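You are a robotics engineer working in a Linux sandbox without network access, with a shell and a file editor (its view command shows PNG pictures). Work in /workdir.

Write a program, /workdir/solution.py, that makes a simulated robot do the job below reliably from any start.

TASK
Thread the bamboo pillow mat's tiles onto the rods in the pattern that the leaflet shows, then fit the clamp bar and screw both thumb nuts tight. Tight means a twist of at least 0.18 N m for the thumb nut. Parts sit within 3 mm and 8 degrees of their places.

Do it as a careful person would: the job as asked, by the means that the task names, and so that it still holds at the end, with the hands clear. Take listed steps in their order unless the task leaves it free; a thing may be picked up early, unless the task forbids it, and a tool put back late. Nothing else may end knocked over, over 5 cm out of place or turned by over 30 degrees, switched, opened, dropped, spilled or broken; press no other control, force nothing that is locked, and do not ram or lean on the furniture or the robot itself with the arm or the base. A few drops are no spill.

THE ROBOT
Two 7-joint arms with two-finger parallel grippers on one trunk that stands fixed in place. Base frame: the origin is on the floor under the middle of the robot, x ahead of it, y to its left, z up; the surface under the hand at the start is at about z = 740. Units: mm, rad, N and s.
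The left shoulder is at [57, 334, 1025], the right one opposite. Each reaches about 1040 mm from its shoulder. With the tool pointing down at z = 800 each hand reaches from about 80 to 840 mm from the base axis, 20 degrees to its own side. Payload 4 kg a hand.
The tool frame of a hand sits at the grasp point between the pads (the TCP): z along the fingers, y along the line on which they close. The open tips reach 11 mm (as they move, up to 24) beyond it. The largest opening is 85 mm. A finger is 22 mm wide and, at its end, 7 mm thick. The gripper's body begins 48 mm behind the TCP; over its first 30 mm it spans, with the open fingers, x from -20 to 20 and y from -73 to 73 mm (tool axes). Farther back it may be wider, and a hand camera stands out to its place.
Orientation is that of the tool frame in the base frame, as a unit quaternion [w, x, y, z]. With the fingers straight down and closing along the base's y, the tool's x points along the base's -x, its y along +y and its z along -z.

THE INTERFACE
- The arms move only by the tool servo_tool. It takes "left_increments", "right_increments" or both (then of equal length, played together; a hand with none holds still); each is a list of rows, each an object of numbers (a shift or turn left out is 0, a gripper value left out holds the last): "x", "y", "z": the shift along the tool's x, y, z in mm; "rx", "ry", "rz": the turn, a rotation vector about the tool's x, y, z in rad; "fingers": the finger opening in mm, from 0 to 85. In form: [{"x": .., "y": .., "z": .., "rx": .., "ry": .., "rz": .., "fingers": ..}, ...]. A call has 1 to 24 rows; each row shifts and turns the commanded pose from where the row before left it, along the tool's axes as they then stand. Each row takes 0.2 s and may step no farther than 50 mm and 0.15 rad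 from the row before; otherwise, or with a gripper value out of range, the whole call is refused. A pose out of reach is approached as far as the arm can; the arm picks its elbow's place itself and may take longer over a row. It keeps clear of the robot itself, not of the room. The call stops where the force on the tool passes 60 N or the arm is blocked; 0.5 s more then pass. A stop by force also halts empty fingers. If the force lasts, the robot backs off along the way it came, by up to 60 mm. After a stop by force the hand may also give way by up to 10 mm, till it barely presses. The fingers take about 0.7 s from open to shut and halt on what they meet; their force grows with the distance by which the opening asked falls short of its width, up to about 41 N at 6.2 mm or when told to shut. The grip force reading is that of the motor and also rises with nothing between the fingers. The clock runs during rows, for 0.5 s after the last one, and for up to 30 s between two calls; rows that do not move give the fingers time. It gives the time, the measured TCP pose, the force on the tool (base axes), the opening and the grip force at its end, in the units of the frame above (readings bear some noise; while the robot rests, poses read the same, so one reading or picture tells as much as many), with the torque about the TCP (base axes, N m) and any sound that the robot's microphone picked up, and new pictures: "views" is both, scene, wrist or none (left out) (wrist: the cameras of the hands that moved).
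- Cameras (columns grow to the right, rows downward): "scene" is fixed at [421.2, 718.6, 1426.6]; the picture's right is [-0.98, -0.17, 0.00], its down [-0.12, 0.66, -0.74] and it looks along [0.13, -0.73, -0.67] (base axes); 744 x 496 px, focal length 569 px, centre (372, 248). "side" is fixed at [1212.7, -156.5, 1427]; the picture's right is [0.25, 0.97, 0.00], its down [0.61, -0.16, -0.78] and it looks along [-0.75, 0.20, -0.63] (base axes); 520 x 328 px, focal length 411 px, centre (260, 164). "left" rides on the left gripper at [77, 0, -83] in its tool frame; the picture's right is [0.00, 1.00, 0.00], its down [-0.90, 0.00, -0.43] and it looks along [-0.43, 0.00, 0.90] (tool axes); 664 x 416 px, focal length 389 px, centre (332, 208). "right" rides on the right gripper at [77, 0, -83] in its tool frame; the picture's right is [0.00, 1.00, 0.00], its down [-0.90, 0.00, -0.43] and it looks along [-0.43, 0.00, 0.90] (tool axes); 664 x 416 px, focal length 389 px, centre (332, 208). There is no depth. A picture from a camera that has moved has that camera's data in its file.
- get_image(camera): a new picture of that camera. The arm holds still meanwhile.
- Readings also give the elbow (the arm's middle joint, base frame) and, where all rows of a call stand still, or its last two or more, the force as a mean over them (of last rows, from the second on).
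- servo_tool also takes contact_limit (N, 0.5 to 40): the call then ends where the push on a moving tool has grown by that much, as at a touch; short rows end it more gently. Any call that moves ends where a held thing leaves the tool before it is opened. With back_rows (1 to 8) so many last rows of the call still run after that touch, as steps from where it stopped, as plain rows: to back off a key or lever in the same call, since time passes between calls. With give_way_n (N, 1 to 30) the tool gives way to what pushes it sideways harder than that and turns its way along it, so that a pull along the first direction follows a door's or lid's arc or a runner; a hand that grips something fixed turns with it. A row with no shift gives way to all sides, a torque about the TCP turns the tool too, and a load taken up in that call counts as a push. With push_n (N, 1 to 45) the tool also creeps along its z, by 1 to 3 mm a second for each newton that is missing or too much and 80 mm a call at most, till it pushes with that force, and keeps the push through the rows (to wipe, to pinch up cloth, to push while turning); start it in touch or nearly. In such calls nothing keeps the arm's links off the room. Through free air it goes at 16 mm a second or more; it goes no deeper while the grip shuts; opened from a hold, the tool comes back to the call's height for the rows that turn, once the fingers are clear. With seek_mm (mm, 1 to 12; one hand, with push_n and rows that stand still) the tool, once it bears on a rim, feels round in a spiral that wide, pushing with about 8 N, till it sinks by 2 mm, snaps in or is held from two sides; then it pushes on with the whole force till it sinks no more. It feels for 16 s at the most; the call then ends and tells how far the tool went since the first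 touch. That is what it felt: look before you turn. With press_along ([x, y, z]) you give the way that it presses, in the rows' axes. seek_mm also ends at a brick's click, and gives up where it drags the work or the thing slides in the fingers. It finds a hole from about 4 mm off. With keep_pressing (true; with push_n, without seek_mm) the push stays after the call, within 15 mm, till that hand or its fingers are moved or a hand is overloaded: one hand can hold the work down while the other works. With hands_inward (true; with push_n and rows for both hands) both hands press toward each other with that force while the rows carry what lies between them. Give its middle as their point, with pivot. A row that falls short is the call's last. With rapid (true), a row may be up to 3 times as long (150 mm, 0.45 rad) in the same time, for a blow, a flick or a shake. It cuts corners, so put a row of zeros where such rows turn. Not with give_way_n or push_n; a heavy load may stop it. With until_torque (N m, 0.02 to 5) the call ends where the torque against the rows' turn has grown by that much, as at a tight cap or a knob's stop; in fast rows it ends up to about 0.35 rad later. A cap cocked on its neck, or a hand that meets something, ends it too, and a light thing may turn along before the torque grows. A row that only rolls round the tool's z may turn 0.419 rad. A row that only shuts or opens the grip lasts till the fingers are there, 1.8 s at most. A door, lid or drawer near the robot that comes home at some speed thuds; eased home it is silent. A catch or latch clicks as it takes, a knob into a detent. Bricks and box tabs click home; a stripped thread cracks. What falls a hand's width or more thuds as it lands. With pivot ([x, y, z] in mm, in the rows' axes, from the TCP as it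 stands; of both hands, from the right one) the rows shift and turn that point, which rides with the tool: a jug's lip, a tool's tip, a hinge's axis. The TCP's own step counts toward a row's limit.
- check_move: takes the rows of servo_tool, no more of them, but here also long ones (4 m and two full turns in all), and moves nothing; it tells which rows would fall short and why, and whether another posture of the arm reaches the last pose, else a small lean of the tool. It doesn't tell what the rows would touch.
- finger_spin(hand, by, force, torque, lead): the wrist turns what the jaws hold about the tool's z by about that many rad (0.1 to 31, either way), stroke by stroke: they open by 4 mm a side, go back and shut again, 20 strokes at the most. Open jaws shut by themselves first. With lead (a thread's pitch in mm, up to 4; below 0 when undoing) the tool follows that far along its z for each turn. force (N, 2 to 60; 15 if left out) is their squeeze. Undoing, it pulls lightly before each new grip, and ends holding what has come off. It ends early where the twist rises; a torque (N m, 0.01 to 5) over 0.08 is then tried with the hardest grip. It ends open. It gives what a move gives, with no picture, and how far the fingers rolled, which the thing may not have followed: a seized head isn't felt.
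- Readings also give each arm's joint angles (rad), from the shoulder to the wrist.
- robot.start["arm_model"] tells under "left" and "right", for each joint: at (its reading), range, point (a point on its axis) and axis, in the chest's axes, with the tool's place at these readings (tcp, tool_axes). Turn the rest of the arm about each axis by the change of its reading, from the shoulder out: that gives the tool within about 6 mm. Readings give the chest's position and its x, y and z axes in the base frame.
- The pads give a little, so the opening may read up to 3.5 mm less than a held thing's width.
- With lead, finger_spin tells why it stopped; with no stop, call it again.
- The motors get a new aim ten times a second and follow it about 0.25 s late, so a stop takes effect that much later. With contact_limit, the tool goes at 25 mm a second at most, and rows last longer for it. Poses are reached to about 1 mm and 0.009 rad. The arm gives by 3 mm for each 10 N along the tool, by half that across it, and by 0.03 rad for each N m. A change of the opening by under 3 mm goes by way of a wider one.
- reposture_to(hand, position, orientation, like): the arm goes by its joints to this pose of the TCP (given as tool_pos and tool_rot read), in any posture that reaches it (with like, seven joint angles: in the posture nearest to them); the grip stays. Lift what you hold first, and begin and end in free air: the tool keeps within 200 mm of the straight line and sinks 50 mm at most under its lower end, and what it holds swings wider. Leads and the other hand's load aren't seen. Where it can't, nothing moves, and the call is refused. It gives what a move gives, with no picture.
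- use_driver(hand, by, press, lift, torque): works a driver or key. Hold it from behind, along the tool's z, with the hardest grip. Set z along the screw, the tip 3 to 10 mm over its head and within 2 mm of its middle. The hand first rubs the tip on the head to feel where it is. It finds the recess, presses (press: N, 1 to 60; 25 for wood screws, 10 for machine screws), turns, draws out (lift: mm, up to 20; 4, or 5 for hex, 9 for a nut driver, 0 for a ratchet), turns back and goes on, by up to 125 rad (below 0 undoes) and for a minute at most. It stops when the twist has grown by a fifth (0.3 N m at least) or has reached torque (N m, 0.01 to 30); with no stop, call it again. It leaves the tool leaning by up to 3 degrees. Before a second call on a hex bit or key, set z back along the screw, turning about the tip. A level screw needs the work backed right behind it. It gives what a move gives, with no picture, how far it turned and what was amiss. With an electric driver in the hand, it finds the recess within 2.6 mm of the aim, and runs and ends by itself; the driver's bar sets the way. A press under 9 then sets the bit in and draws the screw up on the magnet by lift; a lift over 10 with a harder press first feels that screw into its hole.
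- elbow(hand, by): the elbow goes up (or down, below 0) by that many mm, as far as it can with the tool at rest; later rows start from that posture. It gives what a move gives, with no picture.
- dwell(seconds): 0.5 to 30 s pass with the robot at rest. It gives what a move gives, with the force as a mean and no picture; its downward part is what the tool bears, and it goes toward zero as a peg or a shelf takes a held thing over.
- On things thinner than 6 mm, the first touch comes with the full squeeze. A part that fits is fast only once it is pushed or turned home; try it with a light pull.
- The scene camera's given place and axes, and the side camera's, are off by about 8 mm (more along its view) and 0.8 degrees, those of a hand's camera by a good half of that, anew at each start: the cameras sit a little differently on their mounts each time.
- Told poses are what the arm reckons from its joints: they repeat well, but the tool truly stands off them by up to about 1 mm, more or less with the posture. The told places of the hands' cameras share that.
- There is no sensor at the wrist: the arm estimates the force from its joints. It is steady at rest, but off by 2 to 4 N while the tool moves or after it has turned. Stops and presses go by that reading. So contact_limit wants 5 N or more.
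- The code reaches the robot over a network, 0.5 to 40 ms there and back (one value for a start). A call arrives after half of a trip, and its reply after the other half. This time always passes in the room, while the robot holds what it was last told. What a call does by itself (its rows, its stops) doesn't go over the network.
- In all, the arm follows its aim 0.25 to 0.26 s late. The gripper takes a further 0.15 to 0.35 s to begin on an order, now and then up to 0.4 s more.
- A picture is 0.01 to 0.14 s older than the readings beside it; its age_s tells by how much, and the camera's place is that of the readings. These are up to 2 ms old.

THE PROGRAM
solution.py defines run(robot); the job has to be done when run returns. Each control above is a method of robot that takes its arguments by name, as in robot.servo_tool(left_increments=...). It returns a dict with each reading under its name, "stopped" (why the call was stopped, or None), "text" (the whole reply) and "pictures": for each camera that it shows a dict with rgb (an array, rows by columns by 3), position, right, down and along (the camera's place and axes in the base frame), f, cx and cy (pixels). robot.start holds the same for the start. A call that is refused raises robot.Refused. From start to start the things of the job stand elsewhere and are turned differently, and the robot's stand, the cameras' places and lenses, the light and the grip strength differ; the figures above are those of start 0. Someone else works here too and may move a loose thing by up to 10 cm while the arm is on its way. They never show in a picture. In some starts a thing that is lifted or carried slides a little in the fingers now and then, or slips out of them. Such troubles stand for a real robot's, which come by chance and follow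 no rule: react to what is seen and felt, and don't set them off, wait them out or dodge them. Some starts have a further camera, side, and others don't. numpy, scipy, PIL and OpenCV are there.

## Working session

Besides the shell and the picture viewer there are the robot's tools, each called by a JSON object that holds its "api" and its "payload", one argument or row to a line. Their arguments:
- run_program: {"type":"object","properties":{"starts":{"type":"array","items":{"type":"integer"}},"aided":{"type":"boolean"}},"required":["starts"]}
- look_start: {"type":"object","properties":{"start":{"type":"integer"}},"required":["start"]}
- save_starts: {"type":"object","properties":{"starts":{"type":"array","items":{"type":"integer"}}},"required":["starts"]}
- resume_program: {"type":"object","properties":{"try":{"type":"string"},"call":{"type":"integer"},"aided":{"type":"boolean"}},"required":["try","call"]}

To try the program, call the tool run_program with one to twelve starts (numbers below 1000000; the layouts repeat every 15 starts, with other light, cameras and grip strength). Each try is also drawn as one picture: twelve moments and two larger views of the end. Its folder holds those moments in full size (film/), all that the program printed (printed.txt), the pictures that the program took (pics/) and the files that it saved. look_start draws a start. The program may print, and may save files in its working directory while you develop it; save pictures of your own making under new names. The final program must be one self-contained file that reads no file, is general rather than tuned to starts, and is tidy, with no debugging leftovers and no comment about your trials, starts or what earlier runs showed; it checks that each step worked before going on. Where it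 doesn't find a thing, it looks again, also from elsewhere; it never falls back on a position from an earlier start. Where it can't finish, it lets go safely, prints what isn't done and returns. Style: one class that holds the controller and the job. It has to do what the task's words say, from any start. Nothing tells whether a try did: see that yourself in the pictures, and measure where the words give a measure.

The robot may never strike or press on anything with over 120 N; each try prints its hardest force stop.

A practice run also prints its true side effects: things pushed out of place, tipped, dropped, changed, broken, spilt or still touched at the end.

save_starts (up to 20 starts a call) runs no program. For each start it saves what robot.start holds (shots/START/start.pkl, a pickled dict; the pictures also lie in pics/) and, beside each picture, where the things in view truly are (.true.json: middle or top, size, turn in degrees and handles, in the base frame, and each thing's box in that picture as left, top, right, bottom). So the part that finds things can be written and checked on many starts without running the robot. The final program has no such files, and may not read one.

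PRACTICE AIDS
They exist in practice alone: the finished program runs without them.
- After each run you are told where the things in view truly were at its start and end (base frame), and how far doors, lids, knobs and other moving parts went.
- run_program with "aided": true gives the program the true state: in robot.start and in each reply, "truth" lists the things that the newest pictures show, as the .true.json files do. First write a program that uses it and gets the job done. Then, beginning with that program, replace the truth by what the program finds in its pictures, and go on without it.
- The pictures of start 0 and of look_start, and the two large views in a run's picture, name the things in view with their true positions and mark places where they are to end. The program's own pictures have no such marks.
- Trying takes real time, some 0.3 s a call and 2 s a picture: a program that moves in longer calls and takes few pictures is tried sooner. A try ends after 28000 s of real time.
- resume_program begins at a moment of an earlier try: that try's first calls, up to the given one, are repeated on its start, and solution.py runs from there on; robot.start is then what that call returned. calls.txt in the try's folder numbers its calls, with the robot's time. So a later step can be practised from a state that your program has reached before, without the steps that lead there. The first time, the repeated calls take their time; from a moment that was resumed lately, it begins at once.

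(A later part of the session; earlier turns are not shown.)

```bash
cd /workdir; sed -n 1,520p dev/p2_job.py
```

```text
# ---------------------------------------------------------------- grips and places

SAFE = TABLE + ROD_TOPS.max() + 20  # the height of travel
HOVER = 50.0                        # how far above a part the hand stops to look
PLAY = 10.0                         # how much wider than a part the fingers open
STANDOFF = 18.0                     # how far from a tile's face a press on it begins
TIPS_APART = 6.0                    # the fingers' opening for that press
SQUARE = 0.055                      # how far a half tile may be turned before it is pressed into line
TILTS = (0, 0.2, -0.2, 0.35, -0.35, 0.5, -0.55, 0.65, 0.8, 0.95)
SKEWS = (0, 0.25, -0.25, 0.5, -0.5)
CAMERA = np.array([77.0, 0, -83])
ELBOW_UP = [-0.2, 0.5, -0.7, 1.45, 0.3, 1.4, 2.5]

LEAD = 0.8                          # the pitch of the nuts' thread
NUT_START = 153.0                   # the height over the table at which a nut meets its thread
TWIST_WANTED = 0.4                  # N m
TWIST_LEAST = 0.27                  # N m: the 0.18 asked for, and a margin for the readings' noise
WRIST_GIVE = 0.03                   # rad for each N m


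def make_slots():
    """The places of all parts on the block, in the order of the work."""
    slots = []
    for row, kinds in enumerate(PATTERN):
        spans = np.array([len(PARTS[kind].holes) for kind in kinds])
        middles = RODS[0] + PITCH * (np.cumsum(spans) - (spans + 1) / 2)
        for k in np.argsort(spans, kind="stable"):
            slots.append(Record(kind=kinds[k], x=middles[k], z=BASE + row * PARTS[kinds[k]].size[2],
                                name=f"tile {k + 1} of row {row + 1}"))
    top = slots[-1].z + PARTS["light"].size[2]
    slots.append(Record(kind="bar", x=0.0, z=top, name="the clamp bar"))
    for x, name in ((RODS[0], "the thumb nut by the red mark"), (RODS[-1], "the other thumb nut")):
        slots.append(Record(kind="nut", x=x, z=top + PARTS["bar"].size[2], name=name))
    for slot in slots:
        slot.done = False
    return slots


def middle_of(part):
    return placed(part.pose, bounds(part.kind).mean(0))


def upright(pose):
    return pose[2, 2] > 0.9


def grips(part):
    """Ways to take a part as it lies. A slender one can be taken askew: the pads then turn it square."""
    shape, corners = PARTS[part.kind], placed(part.pose, grid(*bounds(part.kind)))
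    height = np.ptp(corners[:, 2]) - shape.hub * (part.pose[2, 2] < -0.9)
    depth = 14 if height > 20 else 5.5 if part.kind == "bar" and not upright(part.pose) else 10
    across = [(np.arctan2(axis[0], -axis[1]), width) for axis, width in zip(part.pose[:3, :3].T, shape.size)
              if abs(axis[2]) < 0.3]
    if part.kind == "nut" and abs(part.pose[2, 2]) > 0.9:
        sides = [(*across[0], turn, 0) for turn in np.arange(12) * PI / 12]
    else:
        length = max(width for _, width in across)
        sides = [(heading, width, skew, skew) for (heading, width), skew in product(across, SKEWS)
                 if width < 60 and (skew == 0 or length > 3 * width)]
    for (heading, width, turn, skew), back, tilt in product(sides, (0, PI), TILTS):
        corner = 0.0 if height > 20 else -6 * np.clip(tilt / 0.3, -1, 1)
        level = max(height - depth, 2.5 + (11 - abs(corner)) * abs(np.sin(tilt)))
        anchor = np.append(corners[:, :2].mean(0), corners[:, 2].min() + level)
        square, tool = (pointing_down(anchor, heading + back + extra, tilt) @ frame((-corner, 0, -fingertip(width)))
                        for extra in (0, turn))
        yield Record(part=part, tool=tool, tilt=tilt, skew=skew, width=width, held=inv(square) @ part.pose,
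                     opening=width + 48 * abs(skew) + PLAY)


def same_grip(a, b):
    holes = a.held[:3, 2] @ b.held[:3, 2]
    return ((a.tilt, a.skew, a.width) == (b.tilt, b.skew, b.width)
            and (holes if a.part.kind == "nut" else abs(holes)) > 0.9
            and norm(rotation_of(a.tool @ inv(b.tool))) < (0.14 if a.part.kind == "nut" else 0.3))


def righting(part):
    """Ways to set a part down so that it ends upright, or nearer to that.

    Each gives its pose as it is let go, its pose at rest and how far the fingers open. The bar
    is leant past its balance, and a nut that is upside down first goes onto its rim.
    """
    level = np.eye(4)
    if part.kind == "bar" and not upright(part.pose):
        edge_at = bounds("bar")[0, 1] * Y
        return [(frame(edge_at, 0.77 * X) @ frame(-edge_at), level, PLAY / 2)]
    if part.kind != "nut":
        return [(level, level, PLAY), (upside_down(part.kind), level, PLAY)]
    return [(pose, pose, PLAY) for pose in (fallen_poses("nut") if part.pose[2, 2] < -0.9 else [level])]


def as_it_lies(part):
    poses = [np.eye(4), upside_down(part.kind)] + fallen_poses(part.kind)
    pose = max(poses, key=lambda pose: pose[2, :3] @ part.pose[2, :3])
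    return [(pose, pose, PLAY)]


def as_row(step):
    return dict(zip(("x", "y", "z", "rx", "ry", "rz"), map(float, np.r_[place_of(step), rotation_of(step)])))


def sweep(start, goal, turning):
    """Even steps between two tool poses, with the heading turned by the given angle."""
    shift = place_of(goal) - place_of(start)
    lean = rotation_of(frame(rotation=-turning * UP) @ goal @ inv(start))
    count = int(max(norm(shift) / 42, np.hypot(turning, norm(lean)) / 0.135)) + 1
    return [shifted(shifted(start, share * shift, share * lean), 0, share * turning * UP)
            for share in np.linspace(0, 1, count + 1)]


def in_range(arm, tool):
    """The pose, moved toward the shoulder or away from it as far as the arm asks."""
    outward = unit((placed(tool, -HAND * UP) - arm.shoulder) * [1, 1, 0])
    for _ in range(80):
        way = int(too_near(arm, tool)) - int(too_far(arm, tool))
        if not way:
            break
        tool = shifted(tool, 4 * way * outward)
    return tool


def headroom(tool, opening, load):
    """How far the hand and its load are above the height at which they pass over the rods."""
    low = lowest(tool, opening)
    if load:
        low = min(low, placed(tool @ load.held, grid(*bounds(load.kind)))[:, 2].min())
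    return low - SAFE


def column(arm, tool, opening, load=None):
    """The way from a pose up to the height of travel."""
    rise = max(-headroom(tool, opening, load), 0)
    heights = np.linspace(0, rise, 1 + int(np.ceil(rise / 28)))
    return [tool] + [in_range(arm, shifted(tool, height * UP)) for height in heights[1:]]


def room(tool, opening, load, points):
    """The least distance of the hand, and of its load's core, from the points."""
    gap = clearance(tool, hand_boxes(opening), points)
    return min(gap, clearance(tool @ load.held, core(load.kind)[None], points)) if load else gap


def grip_room(arm, grip, points):
    """How much room the hand has as it takes a part, or sets it down, and lifts it."""
    load = Record(kind=grip.part.kind, held=grip.held)
    own = placed(grip.tool @ grip.held, body(load.kind))
    if lowest(grip.tool, grip.width) < TABLE + 0.5 or clearance(grip.tool, hand_boxes(grip.opening), own) < 2:
        return 0.0
    way = column(arm, grip.tool, grip.opening, load)
    return min([room(way[0], grip.opening, load if grip.skew else None, points)]
               + [room(tool, grip.opening, load, points) for tool in way[1:]])


def setting_down(grip, way, at, yaw):
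    """How the hand stands as it sets a gripped part on the table in one of the ways of righting()."""
    (pose, rest, play), ground = way, standing(at, yaw)
    part = Record(kind=grip.part.kind, pose=ground @ rest, score=1.5, misses=0)
    return Record(part=part, pose=ground @ pose, tool=ground @ pose @ inv(grip.held), held=grip.held,
                  width=grip.width, opening=grip.width + play, skew=0)


def possible(grip, ways):
    """Those ways of setting a part down in which the hand comes from above and stays off the table."""
    tools = [setting_down(grip, way, (0, 0), 0).tool for way in ways]
    return [way for way, tool in zip(ways, tools) if tool[2, 2] < -0.4 and lowest(tool, grip.width) > TABLE + 0.5]


def reachable(arm, tool):
    return within_reach(arm, tool) and within_reach(arm, shifted(tool, HOVER * UP))


def over(arm, slot, held, turned, height):
    """The tool's pose that has a held part's underside at a height over its place."""
    return arm.block @ frame((slot.x, 0, height), turned * UP) @ inv(held)


class MatBuilder:
    """Finds the parts with the hand cameras and builds the mat, one arm at a time."""

    def __init__(self, robot):
        self.robot = robot
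        self.readings = robot.start
        self.arms = [self.make_arm("left", 1), self.make_arm("right", -1)]
        self.active = None
        self.slots = make_slots()
        self.block = self.leaflet = None
        self.parts = []
        self.last_seen = None     # where the part that is being fetched last was
        self.askew = []           # the half tiles that could not be turned into line
        self.leads = [38.0, 0.0]  # how far behind a part a drag begins, in turn

    def make_arm(self, name, side):
        start = self.robot.start
        joints = start["arm_model"][name]["point"]
        shoulder = np.append(joints[0][:2], joints[1][2]) @ np.array(start["chest axes"]) + start["chest position"]
        arm = Record(name=name, side=side, shoulder=shoulder, mount=np.eye(4), table_colour=None, block=None,
                     opening=85.0, load=None, parked=False)
        arm.aim = self.measured(arm)
        return arm

    # ------------------------------------------------------------ moving

    def reading(self, arm, name):
        return self.readings[f"{arm.name}_{name}"]

    def measured(self, arm):
        w, x, y, z = self.reading(arm, "tool_rot")
        return frame(self.reading(arm, "tool_pos"), Rotation.from_quat([x, y, z, w]).as_rotvec())

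    def servo(self, arm, rows, aim, **options):
        """Plays rows and tells if the hand got to the aim; the next rows count from where it is."""
        try:
            self.readings = self.robot.servo_tool(**{f"{arm.name}_increments": rows}, **options)
        except self.robot.Refused as refusal:
            self.readings = {**self.robot.dwell(seconds=0.5), "stopped": str(refusal)}
        pose = self.measured(arm)
        turn = rotation_of(pose @ inv(aim))
        arrived = not self.readings["stopped"] and apart(pose, aim) < 7 and norm(turn) < 0.03
        arm.aim = shifted(pose, 0, -0.7 * turn) if arrived else pose
        return arrived

    def play(self, arm, poses, step=48.0, turn=0.145, opening=None, **options):
        """Moves through the poses; tells whether the hand got to the last."""
        poses = list(poses)
        while poses:
            path = [arm.aim]
            while poses and len(path) < 24:
                steps = between(path[-1], poses[0], step, turn)
                if len(path) + len(steps) <= 24:
                    poses.pop(0)
                path += steps[:24 - len(path)]
            rows = [as_row(inv(a) @ b) for a, b in zip(path, path[1:])] + [{}]
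            if opening is not None:
                rows[0]["fingers"] = arm.opening = float(opening)
                opening = None
            if not self.servo(arm, rows, path[-1], **options):
                return False
        return True

    def feel(self, arm, poses, step=5.0, limit=8):
        """Moves slowly and stops at a touch."""
        return self.play(arm, poses, step, contact_limit=limit)

    def fingers(self, arm, opening):
        self.servo(arm, [{"fingers": float(opening)}], arm.aim)
        arm.opening = max(self.reading(arm, "width"), opening)

    def holding(self, arm):
        """Whether the hand still has its load; a load that is gone is forgotten."""
        if arm.load:
            self.last_seen = place_of(arm.aim)
            if not -5 < self.reading(arm, "width") - arm.load.width < 2.5:
                arm.load = None
        return arm.load is not None

    def crossing(self, arm, start, goal):
        """The way at the height of travel; it keeps off the leaflet and the end of the wrist's roll."""
        angles = self.reading(arm, "joint angles")
        turning = wrap(heading_of(goal) - heading_of(start))
        rolls = [posture(arm, pose).roll + PI * (angles[5] < 0) for pose in sweep(start, goal, turning)]
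        roll = np.unwrap([arm.side * angles[6]] + rolls)[-1]
        if abs(roll) > PI + 0.1:
            turning += 2 * PI * np.sign(roll)
        for limit in (np.inf, 750, 680, 610, 540):
            a, b = (shifted(pose, min(limit - pose[0, 3], 0) * X) for pose in (start, goal))
            way = [in_range(arm, shifted(pose, max(-headroom(pose, arm.opening, arm.load), 0) * UP))
                   for pose in sweep(a, b, turning)]
            if all(room(pose, arm.opening, arm.load, self.leaflet_points()) > 20 for pose in way):
                break
        return way

    def travel(self, arm, goal, opening=None):
        """Goes up, across and down to a pose, the other arm out of the way; tells if it got there."""
        for other in self.arms:
            if other is not arm and not other.parked:
                self.park(other)
        self.active, arm.parked = arm, False
        return self.go(arm, goal, opening)

    def go(self, arm, goal, opening=None):
        loaded = self.holding(arm)
        for attempt in range(3):
            angles = self.reading(arm, "joint angles")
            if attempt == 2 or not 0 < angles[1] < 1.75 or angles[5] < 0:
                self.unwind(arm)
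            rise = column(arm, arm.aim, arm.opening, arm.load)
            fall = column(arm, goal, arm.opening if opening is None else opening, arm.load)[::-1]
            way = self.crossing(arm, rise[-1], fall[0]) + fall[:1]
            if opening is None:
                arrived = self.play(arm, rise + way)
            else:
                arrived = self.play(arm, rise[1:]) and self.play(arm, way, opening=opening)
            if arrived:
                return self.feel(arm, fall[1:], 45, limit=10)
            if loaded and not self.holding(arm):
                break
        return False

    def unwind(self, arm):
        """Takes an arm that has twisted itself up to a plain posture with the elbow up."""
        top = column(arm, arm.aim, arm.opening, arm.load)[-1]
        self.play(arm, [top, in_range(arm, shifted(top, 80 * UP + min(600 - top[0, 3], 0) * X))])
        for position in ([490, 280 * arm.side, 1060], [*arm.aim[:2, 3], 1100], [400, 450 * arm.side, 1150]):
            try:
                self.readings = self.robot.reposture_to(hand=arm.name, position=list(map(float, position)),
                                                        orientation=[0, 0, 1, 0], like=ELBOW_UP)
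            except self.robot.Refused:
                continue
            arm.aim = self.measured(arm)
            return

    def park(self, arm):
        arm.parked = self.go(arm, pointing_down((410, 540 * arm.side, 1040), PI + 0.9 * arm.side))

    # ------------------------------------------------------------ what stands in the way

    def leaflet_points(self):
        return np.empty((0, 3)) if self.leaflet is None else placed(self.leaflet, LEAFLET)

    def rod_points(self):
        return placed(self.block, np.vstack([grid((x, 0, BASE), (x, 0, top), 4) for x, top in zip(RODS, ROD_TOPS)]))

    def fixtures(self):
        """The block, the parts on it and the leaflet, as convex bodies."""
        bodies = [placed(self.block, grid(*BLOCK))]
        bodies += [placed(self.block @ frame((slot.x, 0, slot.z)), grid(*bounds(slot.kind)))
                   for slot in self.slots if slot.done]
        return bodies + ([] if self.leaflet is None else [placed(self.leaflet, on_board(grid(*BOARD)))])

    def fixed_points(self):
        mat = grid((RODS[0] - 12, -6.5, BASE), (RODS[-1] + 12, 6.5, ROD_TOPS.min()), 8)
        return np.vstack([placed(self.block, np.r_[grid(*BLOCK, 9), mat]), self.rod_points(), self.leaflet_points()])

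    def loose_points(self, but=None):
        return np.vstack([np.empty((0, 3))] + [placed(part.pose, grid(*bounds(part.kind), 6))
                                               for part in self.parts if part is not but])

    def obstacles(self, but=None):
        return np.r_[self.fixed_points(), self.loose_points(but)]

    # ------------------------------------------------------------ looking

    def shoot(self, arm):
        picture = self.robot.get_image(camera=arm.name)["pictures"][arm.name]
        return Record(arm=arm, picture=picture, tool=self.measured(arm), width=self.reading(arm, "width"))

    def view_of(self, shot):
        view = make_view(shot.picture, shot.arm.mount, shot.arm.table_colour)
        view.whole = Record(**vars(view))
        return without(view, [placed(shot.tool, grid(*box)) for box in finger_boxes(shot.width)])

    def look(self, arm):
        return self.view_of(self.shoot(arm))

    def shoot_at(self, arm, target, swing=0.0, distance=400):
        """A picture of a place on the table, from the arm's side of it or swung round from there."""
        target = np.append(target[:2], TABLE)
        back = unit((arm.shoulder - target) * [1, 1, 0])
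        straight = pointing_down(target, np.arctan2(back[1], back[0]) + arm.side * swing)
        for lean, extra in product((0, 0.15, -0.15, 0.3, -0.3, 0.45, -0.45, 0.6), (0, 50)):
            sight = CAMERA + (distance + extra) * unit(np.array([-0.33, 0, 1]))
            tool = shifted(straight, 0, lean * np.cross(UP, back)) @ frame(-sight)
            if (within_reach(arm, tool) and headroom(tool, arm.opening, arm.load) >= 0
                    and room(tool, arm.opening, arm.load, self.leaflet_points()) > 25):
                opening = None if arm.load or arm.opening < 1 else 0
                return self.shoot(arm) if self.travel(arm, tool, opening) else None
        return None

    def mat_views(self, arm):
        """Views of the mat: from both its sides near where the hand is, then from farther off."""
        start = column(arm, arm.aim, arm.opening, arm.load)[-1]
        sides = sorted((1, -1), key=lambda side: side * arm.block[:3, 1] @ (place_of(start) - arm.shoulder))
        for side in sides:
            tool = in_range(arm, shifted(start, side * 120 * arm.block[:3, 1]))
            if room(tool, arm.opening, arm.load, self.leaflet_points()) > 20 and self.travel(arm, tool):
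                yield self.look(arm)
        for swing, side in product((0.5, 1.9, -1.4), sides):
            shot = self.shoot_at(arm, placed(self.block, 80 * side * Y), swing, 420)
            if shot:
                yield self.view_of(shot)

    def nearer_arm(self, point):
        return min(self.arms, key=lambda arm: norm(arm.shoulder[:2] - point[:2]) - 80 * (arm is self.active))

    def fit_block(self, view, guess, spread, reaches):
        """The block's pose, true at the height of the rods' tips, if the view bears it out."""
        boxes = [bounds(slot.kind) + (slot.x, 0, slot.z) for slot in self.slots if slot.done]
        found = fit(view, block_model(placed(inv(guess), place_of(view.pose)), boxes), guess, spread, reaches)
        if found.score < 0.6 or len(found.matches.points) < 30:
            return None
        return standing(placed(found.pose, ROD_TOPS.min() * UP), yaw_of(found.pose))

    def set_block(self, pose):
        self.block = standing(place_of(pose), yaw_of(pose))
        for arm in self.arms:
            arm.block = self.block

    def calibrate_cameras(self, shots):
        """Works out how the cameras sit on their mounts; gives the names of those that saw the block."""
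        for arm in self.arms:
            arm.mount = np.eye(4)
        marks = [thing for shot in shots for thing in find_marked(self.view_of(shot)) if thing.kind == "block"]
        if not marks:
            return []
        block = max(marks[-4:], key=lambda thing: thing.score).pose
        for least in (0.5, 0.6):
            cameras = [int(shot.arm is self.arms[1]) for shot in shots]
            block, mounts, scores = calibrate([self.view_of(shot) for shot in shots], cameras, block)
            shots = [shot for shot, score in zip(shots, scores) if score > least]
            if not shots:
                return []
        self.set_block(block)
        for arm, mount in zip(self.arms, mounts):
            arm.mount = mount
        return [shot.arm.name for shot in shots]

    def note_leaflet(self, views):
        sightings = [thing for view in views for thing in find_marked(view) if thing.kind == "leaflet"]
        if sightings:
            self.leaflet = max(sightings, key=lambda thing: thing.score).pose

    def missing(self):
        """The kinds of which fewer loose parts are known than are still needed."""
        wanted = [slot.kind for slot in self.slots if not slot.done]
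        kinds = [part.kind for part in self.parts] + [arm.load.kind for arm in self.arms if arm.load]
        return [kind for kind in PARTS if kinds.count(kind) < wanted.count(kind)]

    def note(self, view, fallen=()):
        """Brings the list of loose parts up to date with what a view shows."""
        view = without(view, self.fixtures())
        known = []
        for part in self.parts:
            seen, inside, _ = cover(view, placed(part.pose, body(part.kind)), view.masks[PARTS[part.kind].colour])
            if seen < 0.95 or inside > 0.05:
                known.append((part.score, part))
        known += [(part.score + 0.3, part) for part in find_parts(view)]
        view = without(view, [placed(part.pose, body(part.kind)) for _, part in known])
        known += [(part.score, part) for kind in fallen for part in find_fallen(view, kind)]
        self.parts = distinct(part for _, part in sorted(known, key=lambda entry: -entry[0]))

    def search(self, found, near, most=None):
        """Looks over the table, from near a place outward and then from other sides, till found() holds."""
        places = sorted(grid((340, -440), (860, 440), 190), key=lambda place: norm(place - near[:2]))
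        for swing, place in list(product((0.5, 1.9, -1.4), [near[:2]] + places))[:most]:
            if found():
                break
            shot = self.shoot_at(self.nearer_arm(place), place, swing, 340)
            if shot:
                view = self.view_of(shot)
                if self.leaflet is None:
                    self.note_leaflet([view])
                self.note(view, self.missing())
        return found()

    def strays(self, kind, place, swing):
        """Spots on or by the block that show a kind's colour where no part is known, from near a place outward."""
        shot = self.shoot_at(self.nearer_arm(place), place, swing, 340)
        if not shot:
            return []
        view = self.view_of(shot)
        self.note(view, self.missing())
        block, *known = self.fixtures() + [placed(part.pose, body(part.kind)) for part in self.parts]
        view = without(view, known + [block if kind == "bar" else placed(self.block, grid(*MARK))], 4)
        spots = [at_height(view, pixel, TABLE + BASE + 6) for pixel in patches(view, kind)]
        return sorted((spot for spot in spots if clearance(self.block, BLOCK[None], spot[None]) < 29),
                      key=lambda spot: norm(spot - place))

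    def survey(self):
        """Finds the block, the leaflet and the parts, and calibrates both hand cameras."""
        shots = []
        for swing, aside in ((0.5, 210), (1.6, 60), (-1.2, 380)):
            for arm, x in product(self.arms, (400, 620, 830)):
                shots.append(self.shoot_at(arm, np.array([x, aside * arm.side]), swing))
            shots = [shot for shot in shots if shot]
            for arm in self.arms:
                colours = [chroma(shot.picture["rgb"][:250:2, ::2]) for shot in shots if shot.arm is arm]
                arm.table_colour = np.median(np.reshape(colours, (-1, 2)), 0)
            if self.calibrate_cameras(shots):
                break
        else:
            raise RuntimeError("the block with the rods is nowhere to be seen")
        self.note_leaflet(map(self.view_of, shots))
        seen = []
        for swings in ((0.3, 1.7, 3.1, 4.5), (1.0, 2.4, -0.5, -1.1)):
            for arm, swing in product(self.arms[::-1], swings):
                if seen.count(arm.name) < 3:
                    shots.append(self.shoot_at(arm, place_of(self.block), swing, 340))
            shots = [shot for shot in shots if shot]
            seen = self.calibrate_cameras(shots)
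        views = [self.view_of(shot) for shot in shots]
        self.note_leaflet(views)
        for view in views:
            self.note(view)

    def measure_load(self, arm, view):
        """Finds how the part sits in the fingers, also if it has slid."""
        tool = self.measured(arm)
        found = find_held(view.whole, arm.load.kind, tool, arm.load.held)
        if found.score > 0.4:
            arm.load.held = inv(tool) @ found.pose
        return found.score > 0.4

    def measure_block(self, arm, view):
        """Finds the block as this arm's camera has it in its present posture."""
        if arm.load:
            view = without(view, [placed(self.measured(arm) @ arm.load.held, body(arm.load.kind))])
        pose = self.fit_block(view, arm.block, (1.2, 1.5, 0.7, 0.004, 0.002, 0.01), (6, 4, 3, 2, 2))
        if pose is not None:
            arm.block = self.block = pose
        return pose is not None

    def find_block(self, arm):
        """Looks for the block from other sides, at its place and wherever its red mark shows."""
        for view in self.mat_views(arm):
            if self.measure_block(arm, view):
                return
            for guess in [thing.pose for thing in find_marked(view) if thing.kind == "block"] + [self.block]:
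                pose = self.fit_block(view, guess, (10, 10, 0.5, 0.001, 0.001, 0.05), (12, 8, 5, 3, 2, 2))
```

```bash
cd /workdir; sed -n 520,1040p dev/p2_job.py
```

```text
                pose = self.fit_block(view, guess, (10, 10, 0.5, 0.001, 0.001, 0.05), (12, 8, 5, 3, 2, 2))
                if pose is not None:
                    self.set_block(pose)
                    return
        raise RuntimeError("the block with the rods is no longer to be seen")

    # ------------------------------------------------------------ planning

    def delivery(self, arm, slot, held, width):
        """The best way round to bring a part onto its rods, and the height at which to let it go."""
        rods, board, boxes = self.rod_points(), self.leaflet_points(), hand_boxes(width)
        lift = NUT_START if slot.kind == "nut" else slot.z
        ways = []
        for turned in np.arange(0, 2 * PI, PI / 6 if slot.kind == "nut" else PI):
            top = over(arm, slot, held, turned, SAFE - TABLE)
            if not within_reach(arm, top) or (slot.kind != "nut" and abs(held[1, 1]) < 0.9):
                continue
            for drop in range(0, 81 if slot.kind in PATTERN[0] else 1, 3):
                low = over(arm, slot, held, turned, lift + drop)
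                if clearance(low, boxes, rods) > 3.2:
                    if within_reach(arm, low) and clearance(low, boxes, board) > 12:
                        state = posture(arm, top)
                        cost = (max(drop - 63, 0) / 20 + max(state.stretch - 690, 0) / 60
                                + abs(state.roll) / 20 + (abs(state.roll) > 2.8))
                        ways.append(Record(turned=turned, height=lift + drop, cost=cost))
                    break
        return min(ways, key=lambda way: way.cost, default=None)

    def effort(self, arm, grip):
        state = posture(arm, grip.tool)
        return (2 * abs(grip.tilt) + (grip.tilt < 0) / 10 + 6 * abs(grip.skew) + (arm is not self.active) / 4
                + abs(state.roll) / 20 + (abs(state.roll) > 2.8) / 2 + max(state.stretch - 690, 0) / 60
                + max(-arm.side * grip.tool[1, 3], 0) / 400 + grip.part.misses)

    def direct_grips(self, slot, parts, known):
        """Grips by which a part can go straight onto its rods, the easiest first."""
        ways = []
        for arm, part in product(self.arms, parts):
            for grip in grips(part) if upright(part.pose) else ():
                if abs(grip.tilt) < 0.6 and reachable(arm, grip.tool):
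                    key = arm.name, grip.tilt, grip.width
                    if key not in known:
                        known[key] = self.delivery(arm, slot, grip.held, grip.width)
                    if known[key]:
                        grip.arm, grip.cost = arm, self.effort(arm, grip) + known[key].cost
                        ways.append(grip)
        return sorted(ways, key=lambda grip: grip.cost)

    def reachable_grips(self, parts):
        found = [Record(**vars(grip), arm=arm) for part in parts for grip in grips(part)
                 for arm in self.arms if reachable(arm, grip.tool)]
        return sorted(found, key=lambda grip: self.effort(grip.arm, grip))

    def free_spots(self, grip, ways):
        """Free places to set a gripped part down on in one of some ways, the handiest first."""
        arm, points, ways = grip.arm, self.obstacles(grip.part), possible(grip, ways)
        best = np.array([500, np.clip(self.block[1, 3], -100, 100)])
        for at in sorted(grid((340, -320), (660, 320), 40), key=lambda at: norm(at - best)):
            if not ways or norm(points[:, :2] - at, axis=1).min() < 55:
                continue
            for yaw, way in product(np.arange(8) * PI / 4, ways):
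                down = setting_down(grip, way, at, yaw)
                if (reachable(arm, down.tool) and posture(arm, down.tool).bend > 0.5
                        and grip_room(arm, down, points) > 15):
                    yield down

    def relay_spot(self, slot, grip, ways, known):
        """A place for a gripped part from which it can go onto its rods, or else be righted."""
        points = self.obstacles(grip.part)
        for down in self.free_spots(grip, ways):
            if upright(down.part.pose):
                onward = self.direct_grips(slot, [down.part], known)[:2]
            else:
                onward = [way for way in self.reachable_grips([down.part]) if possible(way, righting(down.part))]
            if any(grip_room(way.arm, way, points) > 15 for way in onward):
                return down
        return None

    def plan(self, slot):
        """Chooses a part, an arm and a grip; a part that cannot go straight on is first righted or moved."""
        parts, known = [part for part in self.parts if part.kind == slot.kind], {}
        points = {id(part): self.obstacles(part) for part in parts}
        direct, indirect, rooms = self.direct_grips(slot, parts, known), self.reachable_grips(parts), {}
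        for least, (choice, ways) in product((7.0, 3.0, 1.5), ((direct, None), (indirect, righting),
                                                               (indirect, as_it_lies))):
            for grip in choice:
                if id(grip) not in rooms:
                    rooms[id(grip)] = grip_room(grip.arm, grip, points[id(grip.part)])
                if rooms[id(grip)] > least:
                    grip.spot = ways and self.relay_spot(slot, grip, ways(grip.part), known)
                    if grip.spot or not ways:
                        return grip
        return None

    def drags(self, spot, part, lead):
        """Ways to draw a thing from a spot, to the most open place first.

        Each is an arm, its pose with the fingertips some way short of the spot, and its shift,
        which never leads toward the block.
        """
        fixed, points = self.fixed_points(), self.obstacles(part)

        def gap(pull):
            return min(norm((points - spot - pull)[:, :2], axis=1).min(), 60)

        def free(arm, tool):
            return reachable(arm, tool) and all(room(pose, 0, None, fixed) > 3 for pose in column(arm, tool, 0))

        arms = sorted(self.arms, key=lambda arm: arm is not self.nearer_arm(spot))
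        leans = [0 * UP] + [angle * axis for angle, axis in product((0.15, 0.3, 0.5, 0.7), circle(12))]
        hands = [(arm, shifted(pointing_down(spot, heading), 0, lean) @ frame(-fingertip(0) * UP))
                 for lean, arm, heading in product(leans, arms, np.arange(12) * PI / 6)]
        hands = [hand for hand in hands if free(*hand)][:60]
        pulls = sorted((length * way for length, way in product((40, 80, 150), circle(16))),
                       key=lambda pull: (norm(pull) + norm((spot + pull)[:2] - (520, 0))) / 10 - gap(pull))
        for pull in [pull for pull in pulls if gap(pull) > gap(0) + 10 and gap(pull / 2) > min(gap(0) - 4, 20)]:
            path = np.linspace(-lead * unit(pull), pull, 7)
            off_block = (abs(placed(inv(self.block), spot + path)) - BLOCK[1])[:, :2].max(1)
            for arm, tool in hands if off_block.min() >= min(off_block[0], 20) else ():
                if all(free(arm, shifted(tool, by)) for by in path):
                    yield arm, shifted(tool, path[0]), pull - path[0]

    def face_presses(self, slot):
        """Ways to lay both fingertips side by side on a tile's face: the arm, its pose and the mat's side."""
        points = np.vstack([self.leaflet_points(), self.rod_points(), self.loose_points()])
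        arms = sorted(self.arms, key=lambda arm: arm is not self.active)
        for swing, tilt, arm, side in product((0, 0.3, -0.3, 0.6, -0.6), (0.75, 0.9, 0.65, 1.05), arms, (1, -1)):
            face = arm.block @ frame((slot.x, side * PARTS[slot.kind].size[1] / 2, slot.z + 21), swing * Y)
            tool = face @ pointing_down((0, 0, 0), -side * PI / 2, tilt) @ frame((-11, 0, -fingertip(TIPS_APART)))
            poses = [tool] + column(arm, shifted(tool, STANDOFF * side * arm.block[:3, 1]), TIPS_APART)
            if all(within_reach(arm, pose) and lowest(pose, TIPS_APART) > TABLE + BASE + 2
                   and room(pose, TIPS_APART, None, points) > 4 for pose in poses):
                yield arm, tool, side

    def longest_stroke(self, slot):
        """The arm, grip and first heading with which a nut can be turned farthest at one go."""
        rods, board = placed(self.block, np.c_[RODS, 0 * RODS, ROD_TOPS][[0, -1]]), self.leaflet_points()
        strokes = []
        for arm, grip in product(self.arms, grips(Record(kind="nut", pose=np.eye(4)))):
            if abs(wrap(heading_of(grip.tool))) > 0.1:
                continue
            run = []
            for turned in np.arange(0, -4 * PI, -PI / 12):
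                tools = [over(arm, slot, grip.held, turned, height) for height in (slot.z, SAFE - TABLE)]
                free = all(within_reach(arm, tool) and abs(posture(arm, tool).roll) < 2.75
                           and room(tool, grip.opening, None, board) > 18
                           and room(tool, grip.width, None, rods) > 8 for tool in tools)
                run = run + [turned] if free else []
                if len(run) > 2 and len(run) % 2:
                    angle = run[0] - run[-1]
                    strokes.append(Record(arm=arm, grip=grip, turned=run[0], angle=angle,
                                          worth=angle * (1 - abs(grip.tilt) / 2) + 0.3 * (arm is self.active)))
        if not strokes:
            raise RuntimeError(f"{slot.name} is out of reach")
        return max(strokes, key=lambda stroke: stroke.worth)

    # ------------------------------------------------------------ handling

    def pick(self, plan):
        """Looks at the part from close by, and takes it if it is still as planned."""
        arm, kind = plan.arm, plan.part.kind
        plan.part.misses += 1
        if not self.travel(arm, shifted(plan.tool, HOVER * UP), plan.opening):
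            return False
        view = self.look(arm)
        self.parts = [part for part in self.parts if part is not plan.part]
        self.note(view)
        near = [part for part in self.parts if part.kind == kind and apart(part.pose, plan.part.pose) < 20]
        part = near[0] if near else confirm(view, kind, plan.part.pose, (10, 7, 5, 3, 2))
        if not part:
            return False
        self.parts = [other for other in self.parts if other is not part] + [part]
        part.misses = plan.part.misses
        grip = next((grip for grip in grips(part) if same_grip(grip, plan)), None)
        if not grip or grip_room(arm, grip, self.obstacles(part)) < 1:
            return False
        if not self.feel(arm, [shifted(grip.tool, 30 * UP), grip.tool]):
            return False
        self.fingers(arm, 0)
        arm.load = Record(kind=kind, held=plan.held, width=grip.width)
        if not self.holding(arm):
            self.fingers(arm, grip.opening)
            return False
        self.parts = [other for other in self.parts if other is not part]
        return True

    def let_go(self, arm):
        self.fingers(arm, arm.load.width + PLAY)
        arm.load = None

    def set_down(self, arm, spot):
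        """Sets the held part on the table and draws the fingers back from it."""
        if not (self.travel(arm, shifted(spot.pose @ inv(arm.load.held), HOVER * UP)) and self.holding(arm)):
            return
        self.measure_load(arm, self.look(arm))
        tool = spot.pose @ inv(arm.load.held)
        if self.feel(arm, [shifted(tool, 6 * UP)]):
            self.feel(arm, [shifted(tool, -1.2 * UP)], 1.5, limit=6)
        if self.holding(arm):
            self.fingers(arm, spot.opening)
            arm.load = None
            self.play(arm, [arm.aim @ frame((0, 0, -18))], 4)
            self.parts.append(spot.part)

    def put_aside(self, arm):
        """Sets a part that is still in the hand on a free place, or lets it go just above the table."""
        for _ in range(2):
            if self.holding(arm):
                part = Record(kind=arm.load.kind, pose=arm.aim @ arm.load.held)
                grip = Record(arm=arm, part=part, **vars(arm.load))
                spot = next(self.free_spots(grip, as_it_lies(part)), None)
                if spot:
                    self.set_down(arm, spot)
        if self.holding(arm):
            points = self.obstacles()[:, :2]
            at = max(grid((380, 0), (620, 300), 40) * (1, arm.side),
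                     key=lambda at: norm(points - at, axis=1).min())
            tool = pointing_down((*at, TABLE + fingertip(arm.opening) + 2), PI)
            if self.travel(arm, shifted(tool, HOVER * UP)):
                self.feel(arm, [tool], 2, limit=6)
            if self.holding(arm):
                self.let_go(arm)

    def drag(self, spot, part=None):
        """Draws a part that cannot be gripped into the open: in turn with the shut fingers on it and behind it."""
        spot = np.append(spot[:2], TABLE + BASE + 11)
        self.leads.reverse()
        way = next((way for lead in self.leads for way in self.drags(spot, part, lead)), None)
        if not way:
            return False
        arm, tool, pull = way
        if not self.travel(arm, shifted(tool, HOVER * UP), 0):
            return False
        self.feel(arm, [shifted(tool, -24 * UP)], 2.5, limit=5)
        under_way = shifted(arm.aim, 12 * unit(pull))
        self.play(arm, between(arm.aim, under_way, 1.5) + [shifted(arm.aim, pull)], 6,
                  push_n=6, press_along=(-arm.aim[2, :3]).tolist())
        self.parts = [other for other in self.parts if other is not part]
        self.search(lambda: not self.missing(), place_of(tool) + pull, 4)
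        return True

    def clear_block(self, kind):
        """Looks for a lost part that lies on the block or leans on it; tells if one was found."""
        for swing, side in product((0.5, 1.9, -1.4), (1, -1)):
            spots = self.strays(kind, placed(self.block, 60 * side * Y), swing)
            spots = spots and self.strays(kind, spots[0], swing) or spots
            if kind not in self.missing() or (spots and self.drag(spots[0])):
                return True
        return False

    def load_height(self, arm):
        return (self.measured(arm) @ arm.load.held)[2, 3] - TABLE

    def line_up(self, arm, slot):
        """Brings the held part over its rods, by pictures that show both; gives the way to go on."""
        block_found = False
        for _ in range(6):
            way = self.holding(arm) and self.delivery(arm, slot, arm.load.held, arm.load.width)
            if not way:
                return None
            if not self.travel(arm, over(arm, slot, arm.load.held, way.turned, SAFE - TABLE + 1)):
                continue
            view = self.look(arm)
            if not self.holding(arm) or not self.measure_load(arm, view):
                return None
            if not self.measure_block(arm, view) and not block_found:
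                self.find_block(arm)
                block_found = True
                continue
            goal = over(arm, slot, arm.load.held, way.turned, SAFE - TABLE + 1)
            if apart(goal, arm.aim) < 5 and norm(rotation_of(goal @ inv(arm.aim))) < 0.05:
                return way
        return None

    def seek(self, arm):
        """Presses the held part down lightly and feels round till its hole takes the rod."""
        self.servo(arm, [{}, {}], arm.aim, push_n=6, seek_mm=4, press_along=(-arm.aim[2, :3]).tolist())

    def thread(self, arm, slot):
        """Lowers the held part onto its rods as far as the hand can follow; tells if it was let go there."""
        tips = ROD_TOPS[abs(RODS - slot.x) < PARTS[slot.kind].size[0] / 2]
        for _ in range(4):
            way = self.line_up(arm, slot)
            if not way:
                return False
            above, entered = (over(arm, slot, arm.load.held, way.turned, height)
                              for height in (tips.max() + 3, tips.min() - 10))
            level = shifted(above, (arm.aim[2, 3] - above[2, 3]) * UP)
            path = [level] + between(level, above, 5) + between(above, entered, 2)
            if not self.feel(arm, path, limit=7) and self.holding(arm):
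                self.seek(arm)
            if self.holding(arm) and self.load_height(arm) < tips.min() - 5:
                low = shifted(arm.aim, (way.height - self.load_height(arm)) * UP)
                if not self.feel(arm, [low]):
                    self.feel(arm, [low], limit=12)
                if self.holding(arm) and self.load_height(arm) < max(way.height + 4, tips.min() - 25):
                    self.let_go(arm)
                    return True
        return False

    def seated(self, arm, slot, proofs):
        """Checks in so many views from the side that a part of the right colour is down in its place."""
        low, high = bounds(slot.kind) + [[2, 1.5, 0], [-2, -1.5, 0]]
        top, mask, votes = grid((*low[:2], high[2]), high), PARTS[slot.kind].colour, []
        views = []
        for view in self.mat_views(arm):
            views.append(view)
            place = arm.block @ frame((slot.x, 0, slot.z))
            seen, inside, _ = cover(view, placed(place, top), view.masks[mask])
            _, aside, above = placed(inv(place), place_of(view.pose)) - top.mean(0)
            if seen > 0.4 and abs(aside) > 0.35 * above:
                votes.append(inside > 0.55)
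            slot.done = sum(votes) == proofs
            if slot.done or len(votes) - sum(votes) > 3 - proofs:
                break
        for view in views:
            self.note(view)
        return slot.done

    def measure_turn(self, slot):
        """How far a half tile is turned on its rod, or None if no view shows it."""
        arm = self.active
        for view in chain([self.look(arm)], self.mat_views(arm)):
            place = arm.block @ frame((slot.x, 0, slot.z))
            fits = [fit(view, MODELS[slot.kind], place @ frame(rotation=turn * UP), (1, 1, 1, 0.004, 0.004, 0.2),
                        (5, 3, 2, 2)) for turn in np.linspace(-1.5, 1.5, 11)]
            found = max(fits, key=lambda result: result.score)
            if found.score > 0.7 and len(found.matches.points) > 60:
                return wrap(yaw_of(inv(place) @ found.pose), PI)
        return None

    def square(self, slot):
        """Turns a half tile into line, as it can turn on its one rod; tells if it is in line.

        The fingertips come onto its face at a slant, and so roll it round till it lies flat on both.
        """
        turn = self.measure_turn(slot)
        for arm, tool, side in islice(self.face_presses(slot), 5):
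            if turn is None or abs(turn) < SQUARE:
                break
            outward = side * arm.block[:3, 1]
            slant = outward - 0.6 * side * np.sign(turn) * arm.block[:3, 0]
            start, near, end = (shifted(tool, gap * slant) for gap in (STANDOFF, 4, -4))
            if self.travel(arm, start, TIPS_APART):
                self.feel(arm, between(start, near, 3) + between(near, end, 1), limit=6)
                self.play(arm, [shifted(arm.aim, STANDOFF * outward)], 6)
                turn = self.measure_turn(slot)
        return turn is not None and abs(turn) < 2 * SQUARE

    # ------------------------------------------------------------ the nuts

    def screw(self, arm, angle, step, **options):
        """Turns the held nut clockwise along its thread, by so much in each row."""
        centre = place_of(arm.aim @ arm.load.held)
        poses = [frame(centre - LEAD * turn / (2 * PI) * UP, -turn * UP) @ frame(-centre) @ arm.aim
                 for turn in np.linspace(0, angle, 1 + int(np.ceil(angle / step)))[1:]]
        return self.play(arm, poses, turn=1.01 * step, **options)

    def start_nut(self, arm, slot):
        """Feels the held nut onto the end of its rod, and lets it go there."""
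        for _ in range(4):
            way = self.line_up(arm, slot)
            if not way:
                return False
            above, started = (over(arm, slot, arm.load.held, way.turned, height)
                              for height in (ROD_TOPS.max() + 3, NUT_START - 5))
            self.feel(arm, between(arm.aim, above, 5) + between(above, started, 1.5), limit=6)
            if self.holding(arm) and self.load_height(arm) > NUT_START + 3.5:
                self.seek(arm)
            if not self.holding(arm):
                return False
            if abs(self.load_height(arm) - NUT_START) < 3.5 or not self.feel(arm, [above], 2):
                self.screw(arm, 0.5, 0.1)
                self.let_go(arm)
                return True
        return False

    def twist(self, arm):
        """The torque on the hand about the upright through its load."""
        lever = place_of(arm.aim) - place_of(arm.aim @ arm.load.held)
        return self.reading(arm, "wrist_torque")[2] + np.cross(lever / 1000, self.reading(arm, "contact_force"))[2]

    def release_twist(self, arm):
        """Opens the fingers; gives the twist that was on the nut, by the torque and by the wrist's spring."""
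        twist, pose = self.twist(arm), self.measured(arm)
        self.fingers(arm, arm.load.width + PLAY)
        spring = rotation_of(pose @ inv(self.measured(arm)))[2]
        return (twist - self.twist(arm) + spring / WRIST_GIVE) / 2

    def tighten(self, arm, angle):
        """Turns the nut in small steps till it resists or forces the pads apart; tells if it is tight."""
        slack, narrowest, tight = self.twist(arm), self.reading(arm, "width"), False
        for _ in range(int(angle / 0.05)):
            self.screw(arm, 0.05, 0.05)
            narrowest = min(narrowest, self.reading(arm, "width"))
            if self.twist(arm) - slack > TWIST_WANTED or self.reading(arm, "width") > narrowest + 0.5:
                tight = self.release_twist(arm) > TWIST_LEAST
                if tight:
                    break
                slack = self.twist(arm)
                self.fingers(arm, 0)
                narrowest = self.reading(arm, "width")
        self.let_go(arm)
        return tight

    def measure_nut(self, arm, slot):
        """Where the fingers are to take the nut, in the block's frame; its rod may stand a little off."""
        view = self.look(arm)
        self.measure_block(arm, view)
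        fits = [fit(view, MODELS["nut"], arm.block @ frame((slot.x, 0, z)), (0.7, 0.7, 3, 0.005, 0.005, 0.001))
                for z in np.linspace(slot.z, NUT_START, 3)]
        found = max(fits, key=lambda result: result.score)
        x, y, _ = place_of(inv(arm.block) @ found.pose) if found.score > 0.55 else (slot.x, 0, 0)
        return x, y, slot.z + 1.5

    def grip_nut(self, slot, stroke, opening):
        """Closes the fingers on the nut on its rod; tells whether it is there."""
        arm, grip = stroke.arm, stroke.grip
        for lift in (0, 15, 30):
            if not self.travel(arm, over(arm, slot, grip.held, stroke.turned, SAFE - TABLE - 2 + lift), grip.opening):
                continue
            nut = frame(self.measure_nut(arm, slot), stroke.turned * UP)
            if self.feel(arm, [arm.block @ nut @ inv(grip.held)]):
                self.fingers(arm, opening)
                arm.load = Record(kind="nut", held=grip.held, width=grip.width)
                if self.holding(arm) and self.reading(arm, "width") > opening + 0.8:
                    return True
                arm.load = None
                self.fingers(arm, grip.opening)
        return False

    def fasten(self, slot, distance):
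        """Runs the nut so far down its rod, stroke by stroke in a light grip, and tightens it in a hard one."""
        stroke = self.longest_stroke(slot)
        arm = stroke.arm
        for gap in [distance] + 5 * [LEAD]:
            for _ in range(int(np.ceil(2 * PI * gap / LEAD / stroke.angle))):
                if not self.grip_nut(slot, stroke, stroke.grip.width - 3):
                    return False
                self.screw(arm, stroke.angle, 0.24, rapid=True)
                self.let_go(arm)
            if not self.grip_nut(slot, stroke, 0):
                return False
            slot.done = self.tighten(arm, min(stroke.angle, 1.6))
            if slot.done:
                return True
        raise RuntimeError(f"{slot.name} does not get tight")

    # ------------------------------------------------------------ the job

    def drag_any(self, kind):
        return any(self.drag(middle_of(part), part) for part in self.parts if part.kind == kind)

    def free_part(self, slot):
        """With no part fit to be taken, draws one out of its corner or looks for a lost one; tells if it could."""
        return (self.drag_any(slot.kind) or (slot.kind in self.missing() and self.clear_block(slot.kind))
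                or self.search(lambda: self.plan(slot), place_of(self.active.aim)) or self.drag_any(slot.kind))

    def fit_held(self, arm, slot):
        """Fits the held part; tells if it is in its place."""
        if slot.kind == "nut":
            return self.start_nut(arm, slot) and self.fasten(slot, NUT_START - slot.z)
        released = self.thread(arm, slot)
        if self.holding(arm) or not self.seated(arm, slot, 1 if released else 2):
            return False
        if len(PARTS[slot.kind].holes) == 1 and not self.square(slot):
            self.askew.append(slot)
        return True

    def install(self, slot):
        """Fetches a part of the right kind and fits it, anew if it is lost on the way."""
        missed = []
        for _ in range(16):
            plan = self.plan(slot)
            if plan is None:
                if not self.free_part(slot):
                    raise RuntimeError(f"no part for {slot.name} can be found and taken")
                continue
            arm = plan.arm
            spot = self.last_seen = middle_of(plan.part)
            if sum(norm(spot - other) < 25 for other in missed) > 2 and self.drag(spot, plan.part):
                missed = []
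            elif not self.pick(plan):
                missed.append(spot)
            elif plan.spot:
                self.set_down(arm, plan.spot)
            elif self.fit_held(arm, slot):
                return
            self.put_aside(arm)
            if not self.search(lambda: slot.kind not in self.missing(), self.last_seen, 10):
                self.clear_block(slot.kind)
        raise RuntimeError(f"{slot.name} could not be fitted")

    def run(self):
        try:
            self.survey()
            self.search(lambda: self.leaflet is not None and not self.missing(), place_of(self.block))
            for slot in self.slots:
                self.install(slot)
            # Each nut is tried once more, as tightening one can take load off the other.
            for slot in self.slots[-2:]:
                slot.done = self.fasten(slot, 0)
        except (RuntimeError, self.robot.Refused) as trouble:
            print(f"Stopped: {trouble}.")
        for arm in self.arms:
            self.put_aside(arm)
            self.park(arm)
        left = [f"turning {slot.name} into line" for slot in self.askew]
        left += [slot.name for slot in self.slots if not slot.done]
        print("Not done: " + ", ".join(left) + "." if left else "The mat is built and both nuts are tight.")


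def run(robot):
    MatBuilder(robot).run()
```

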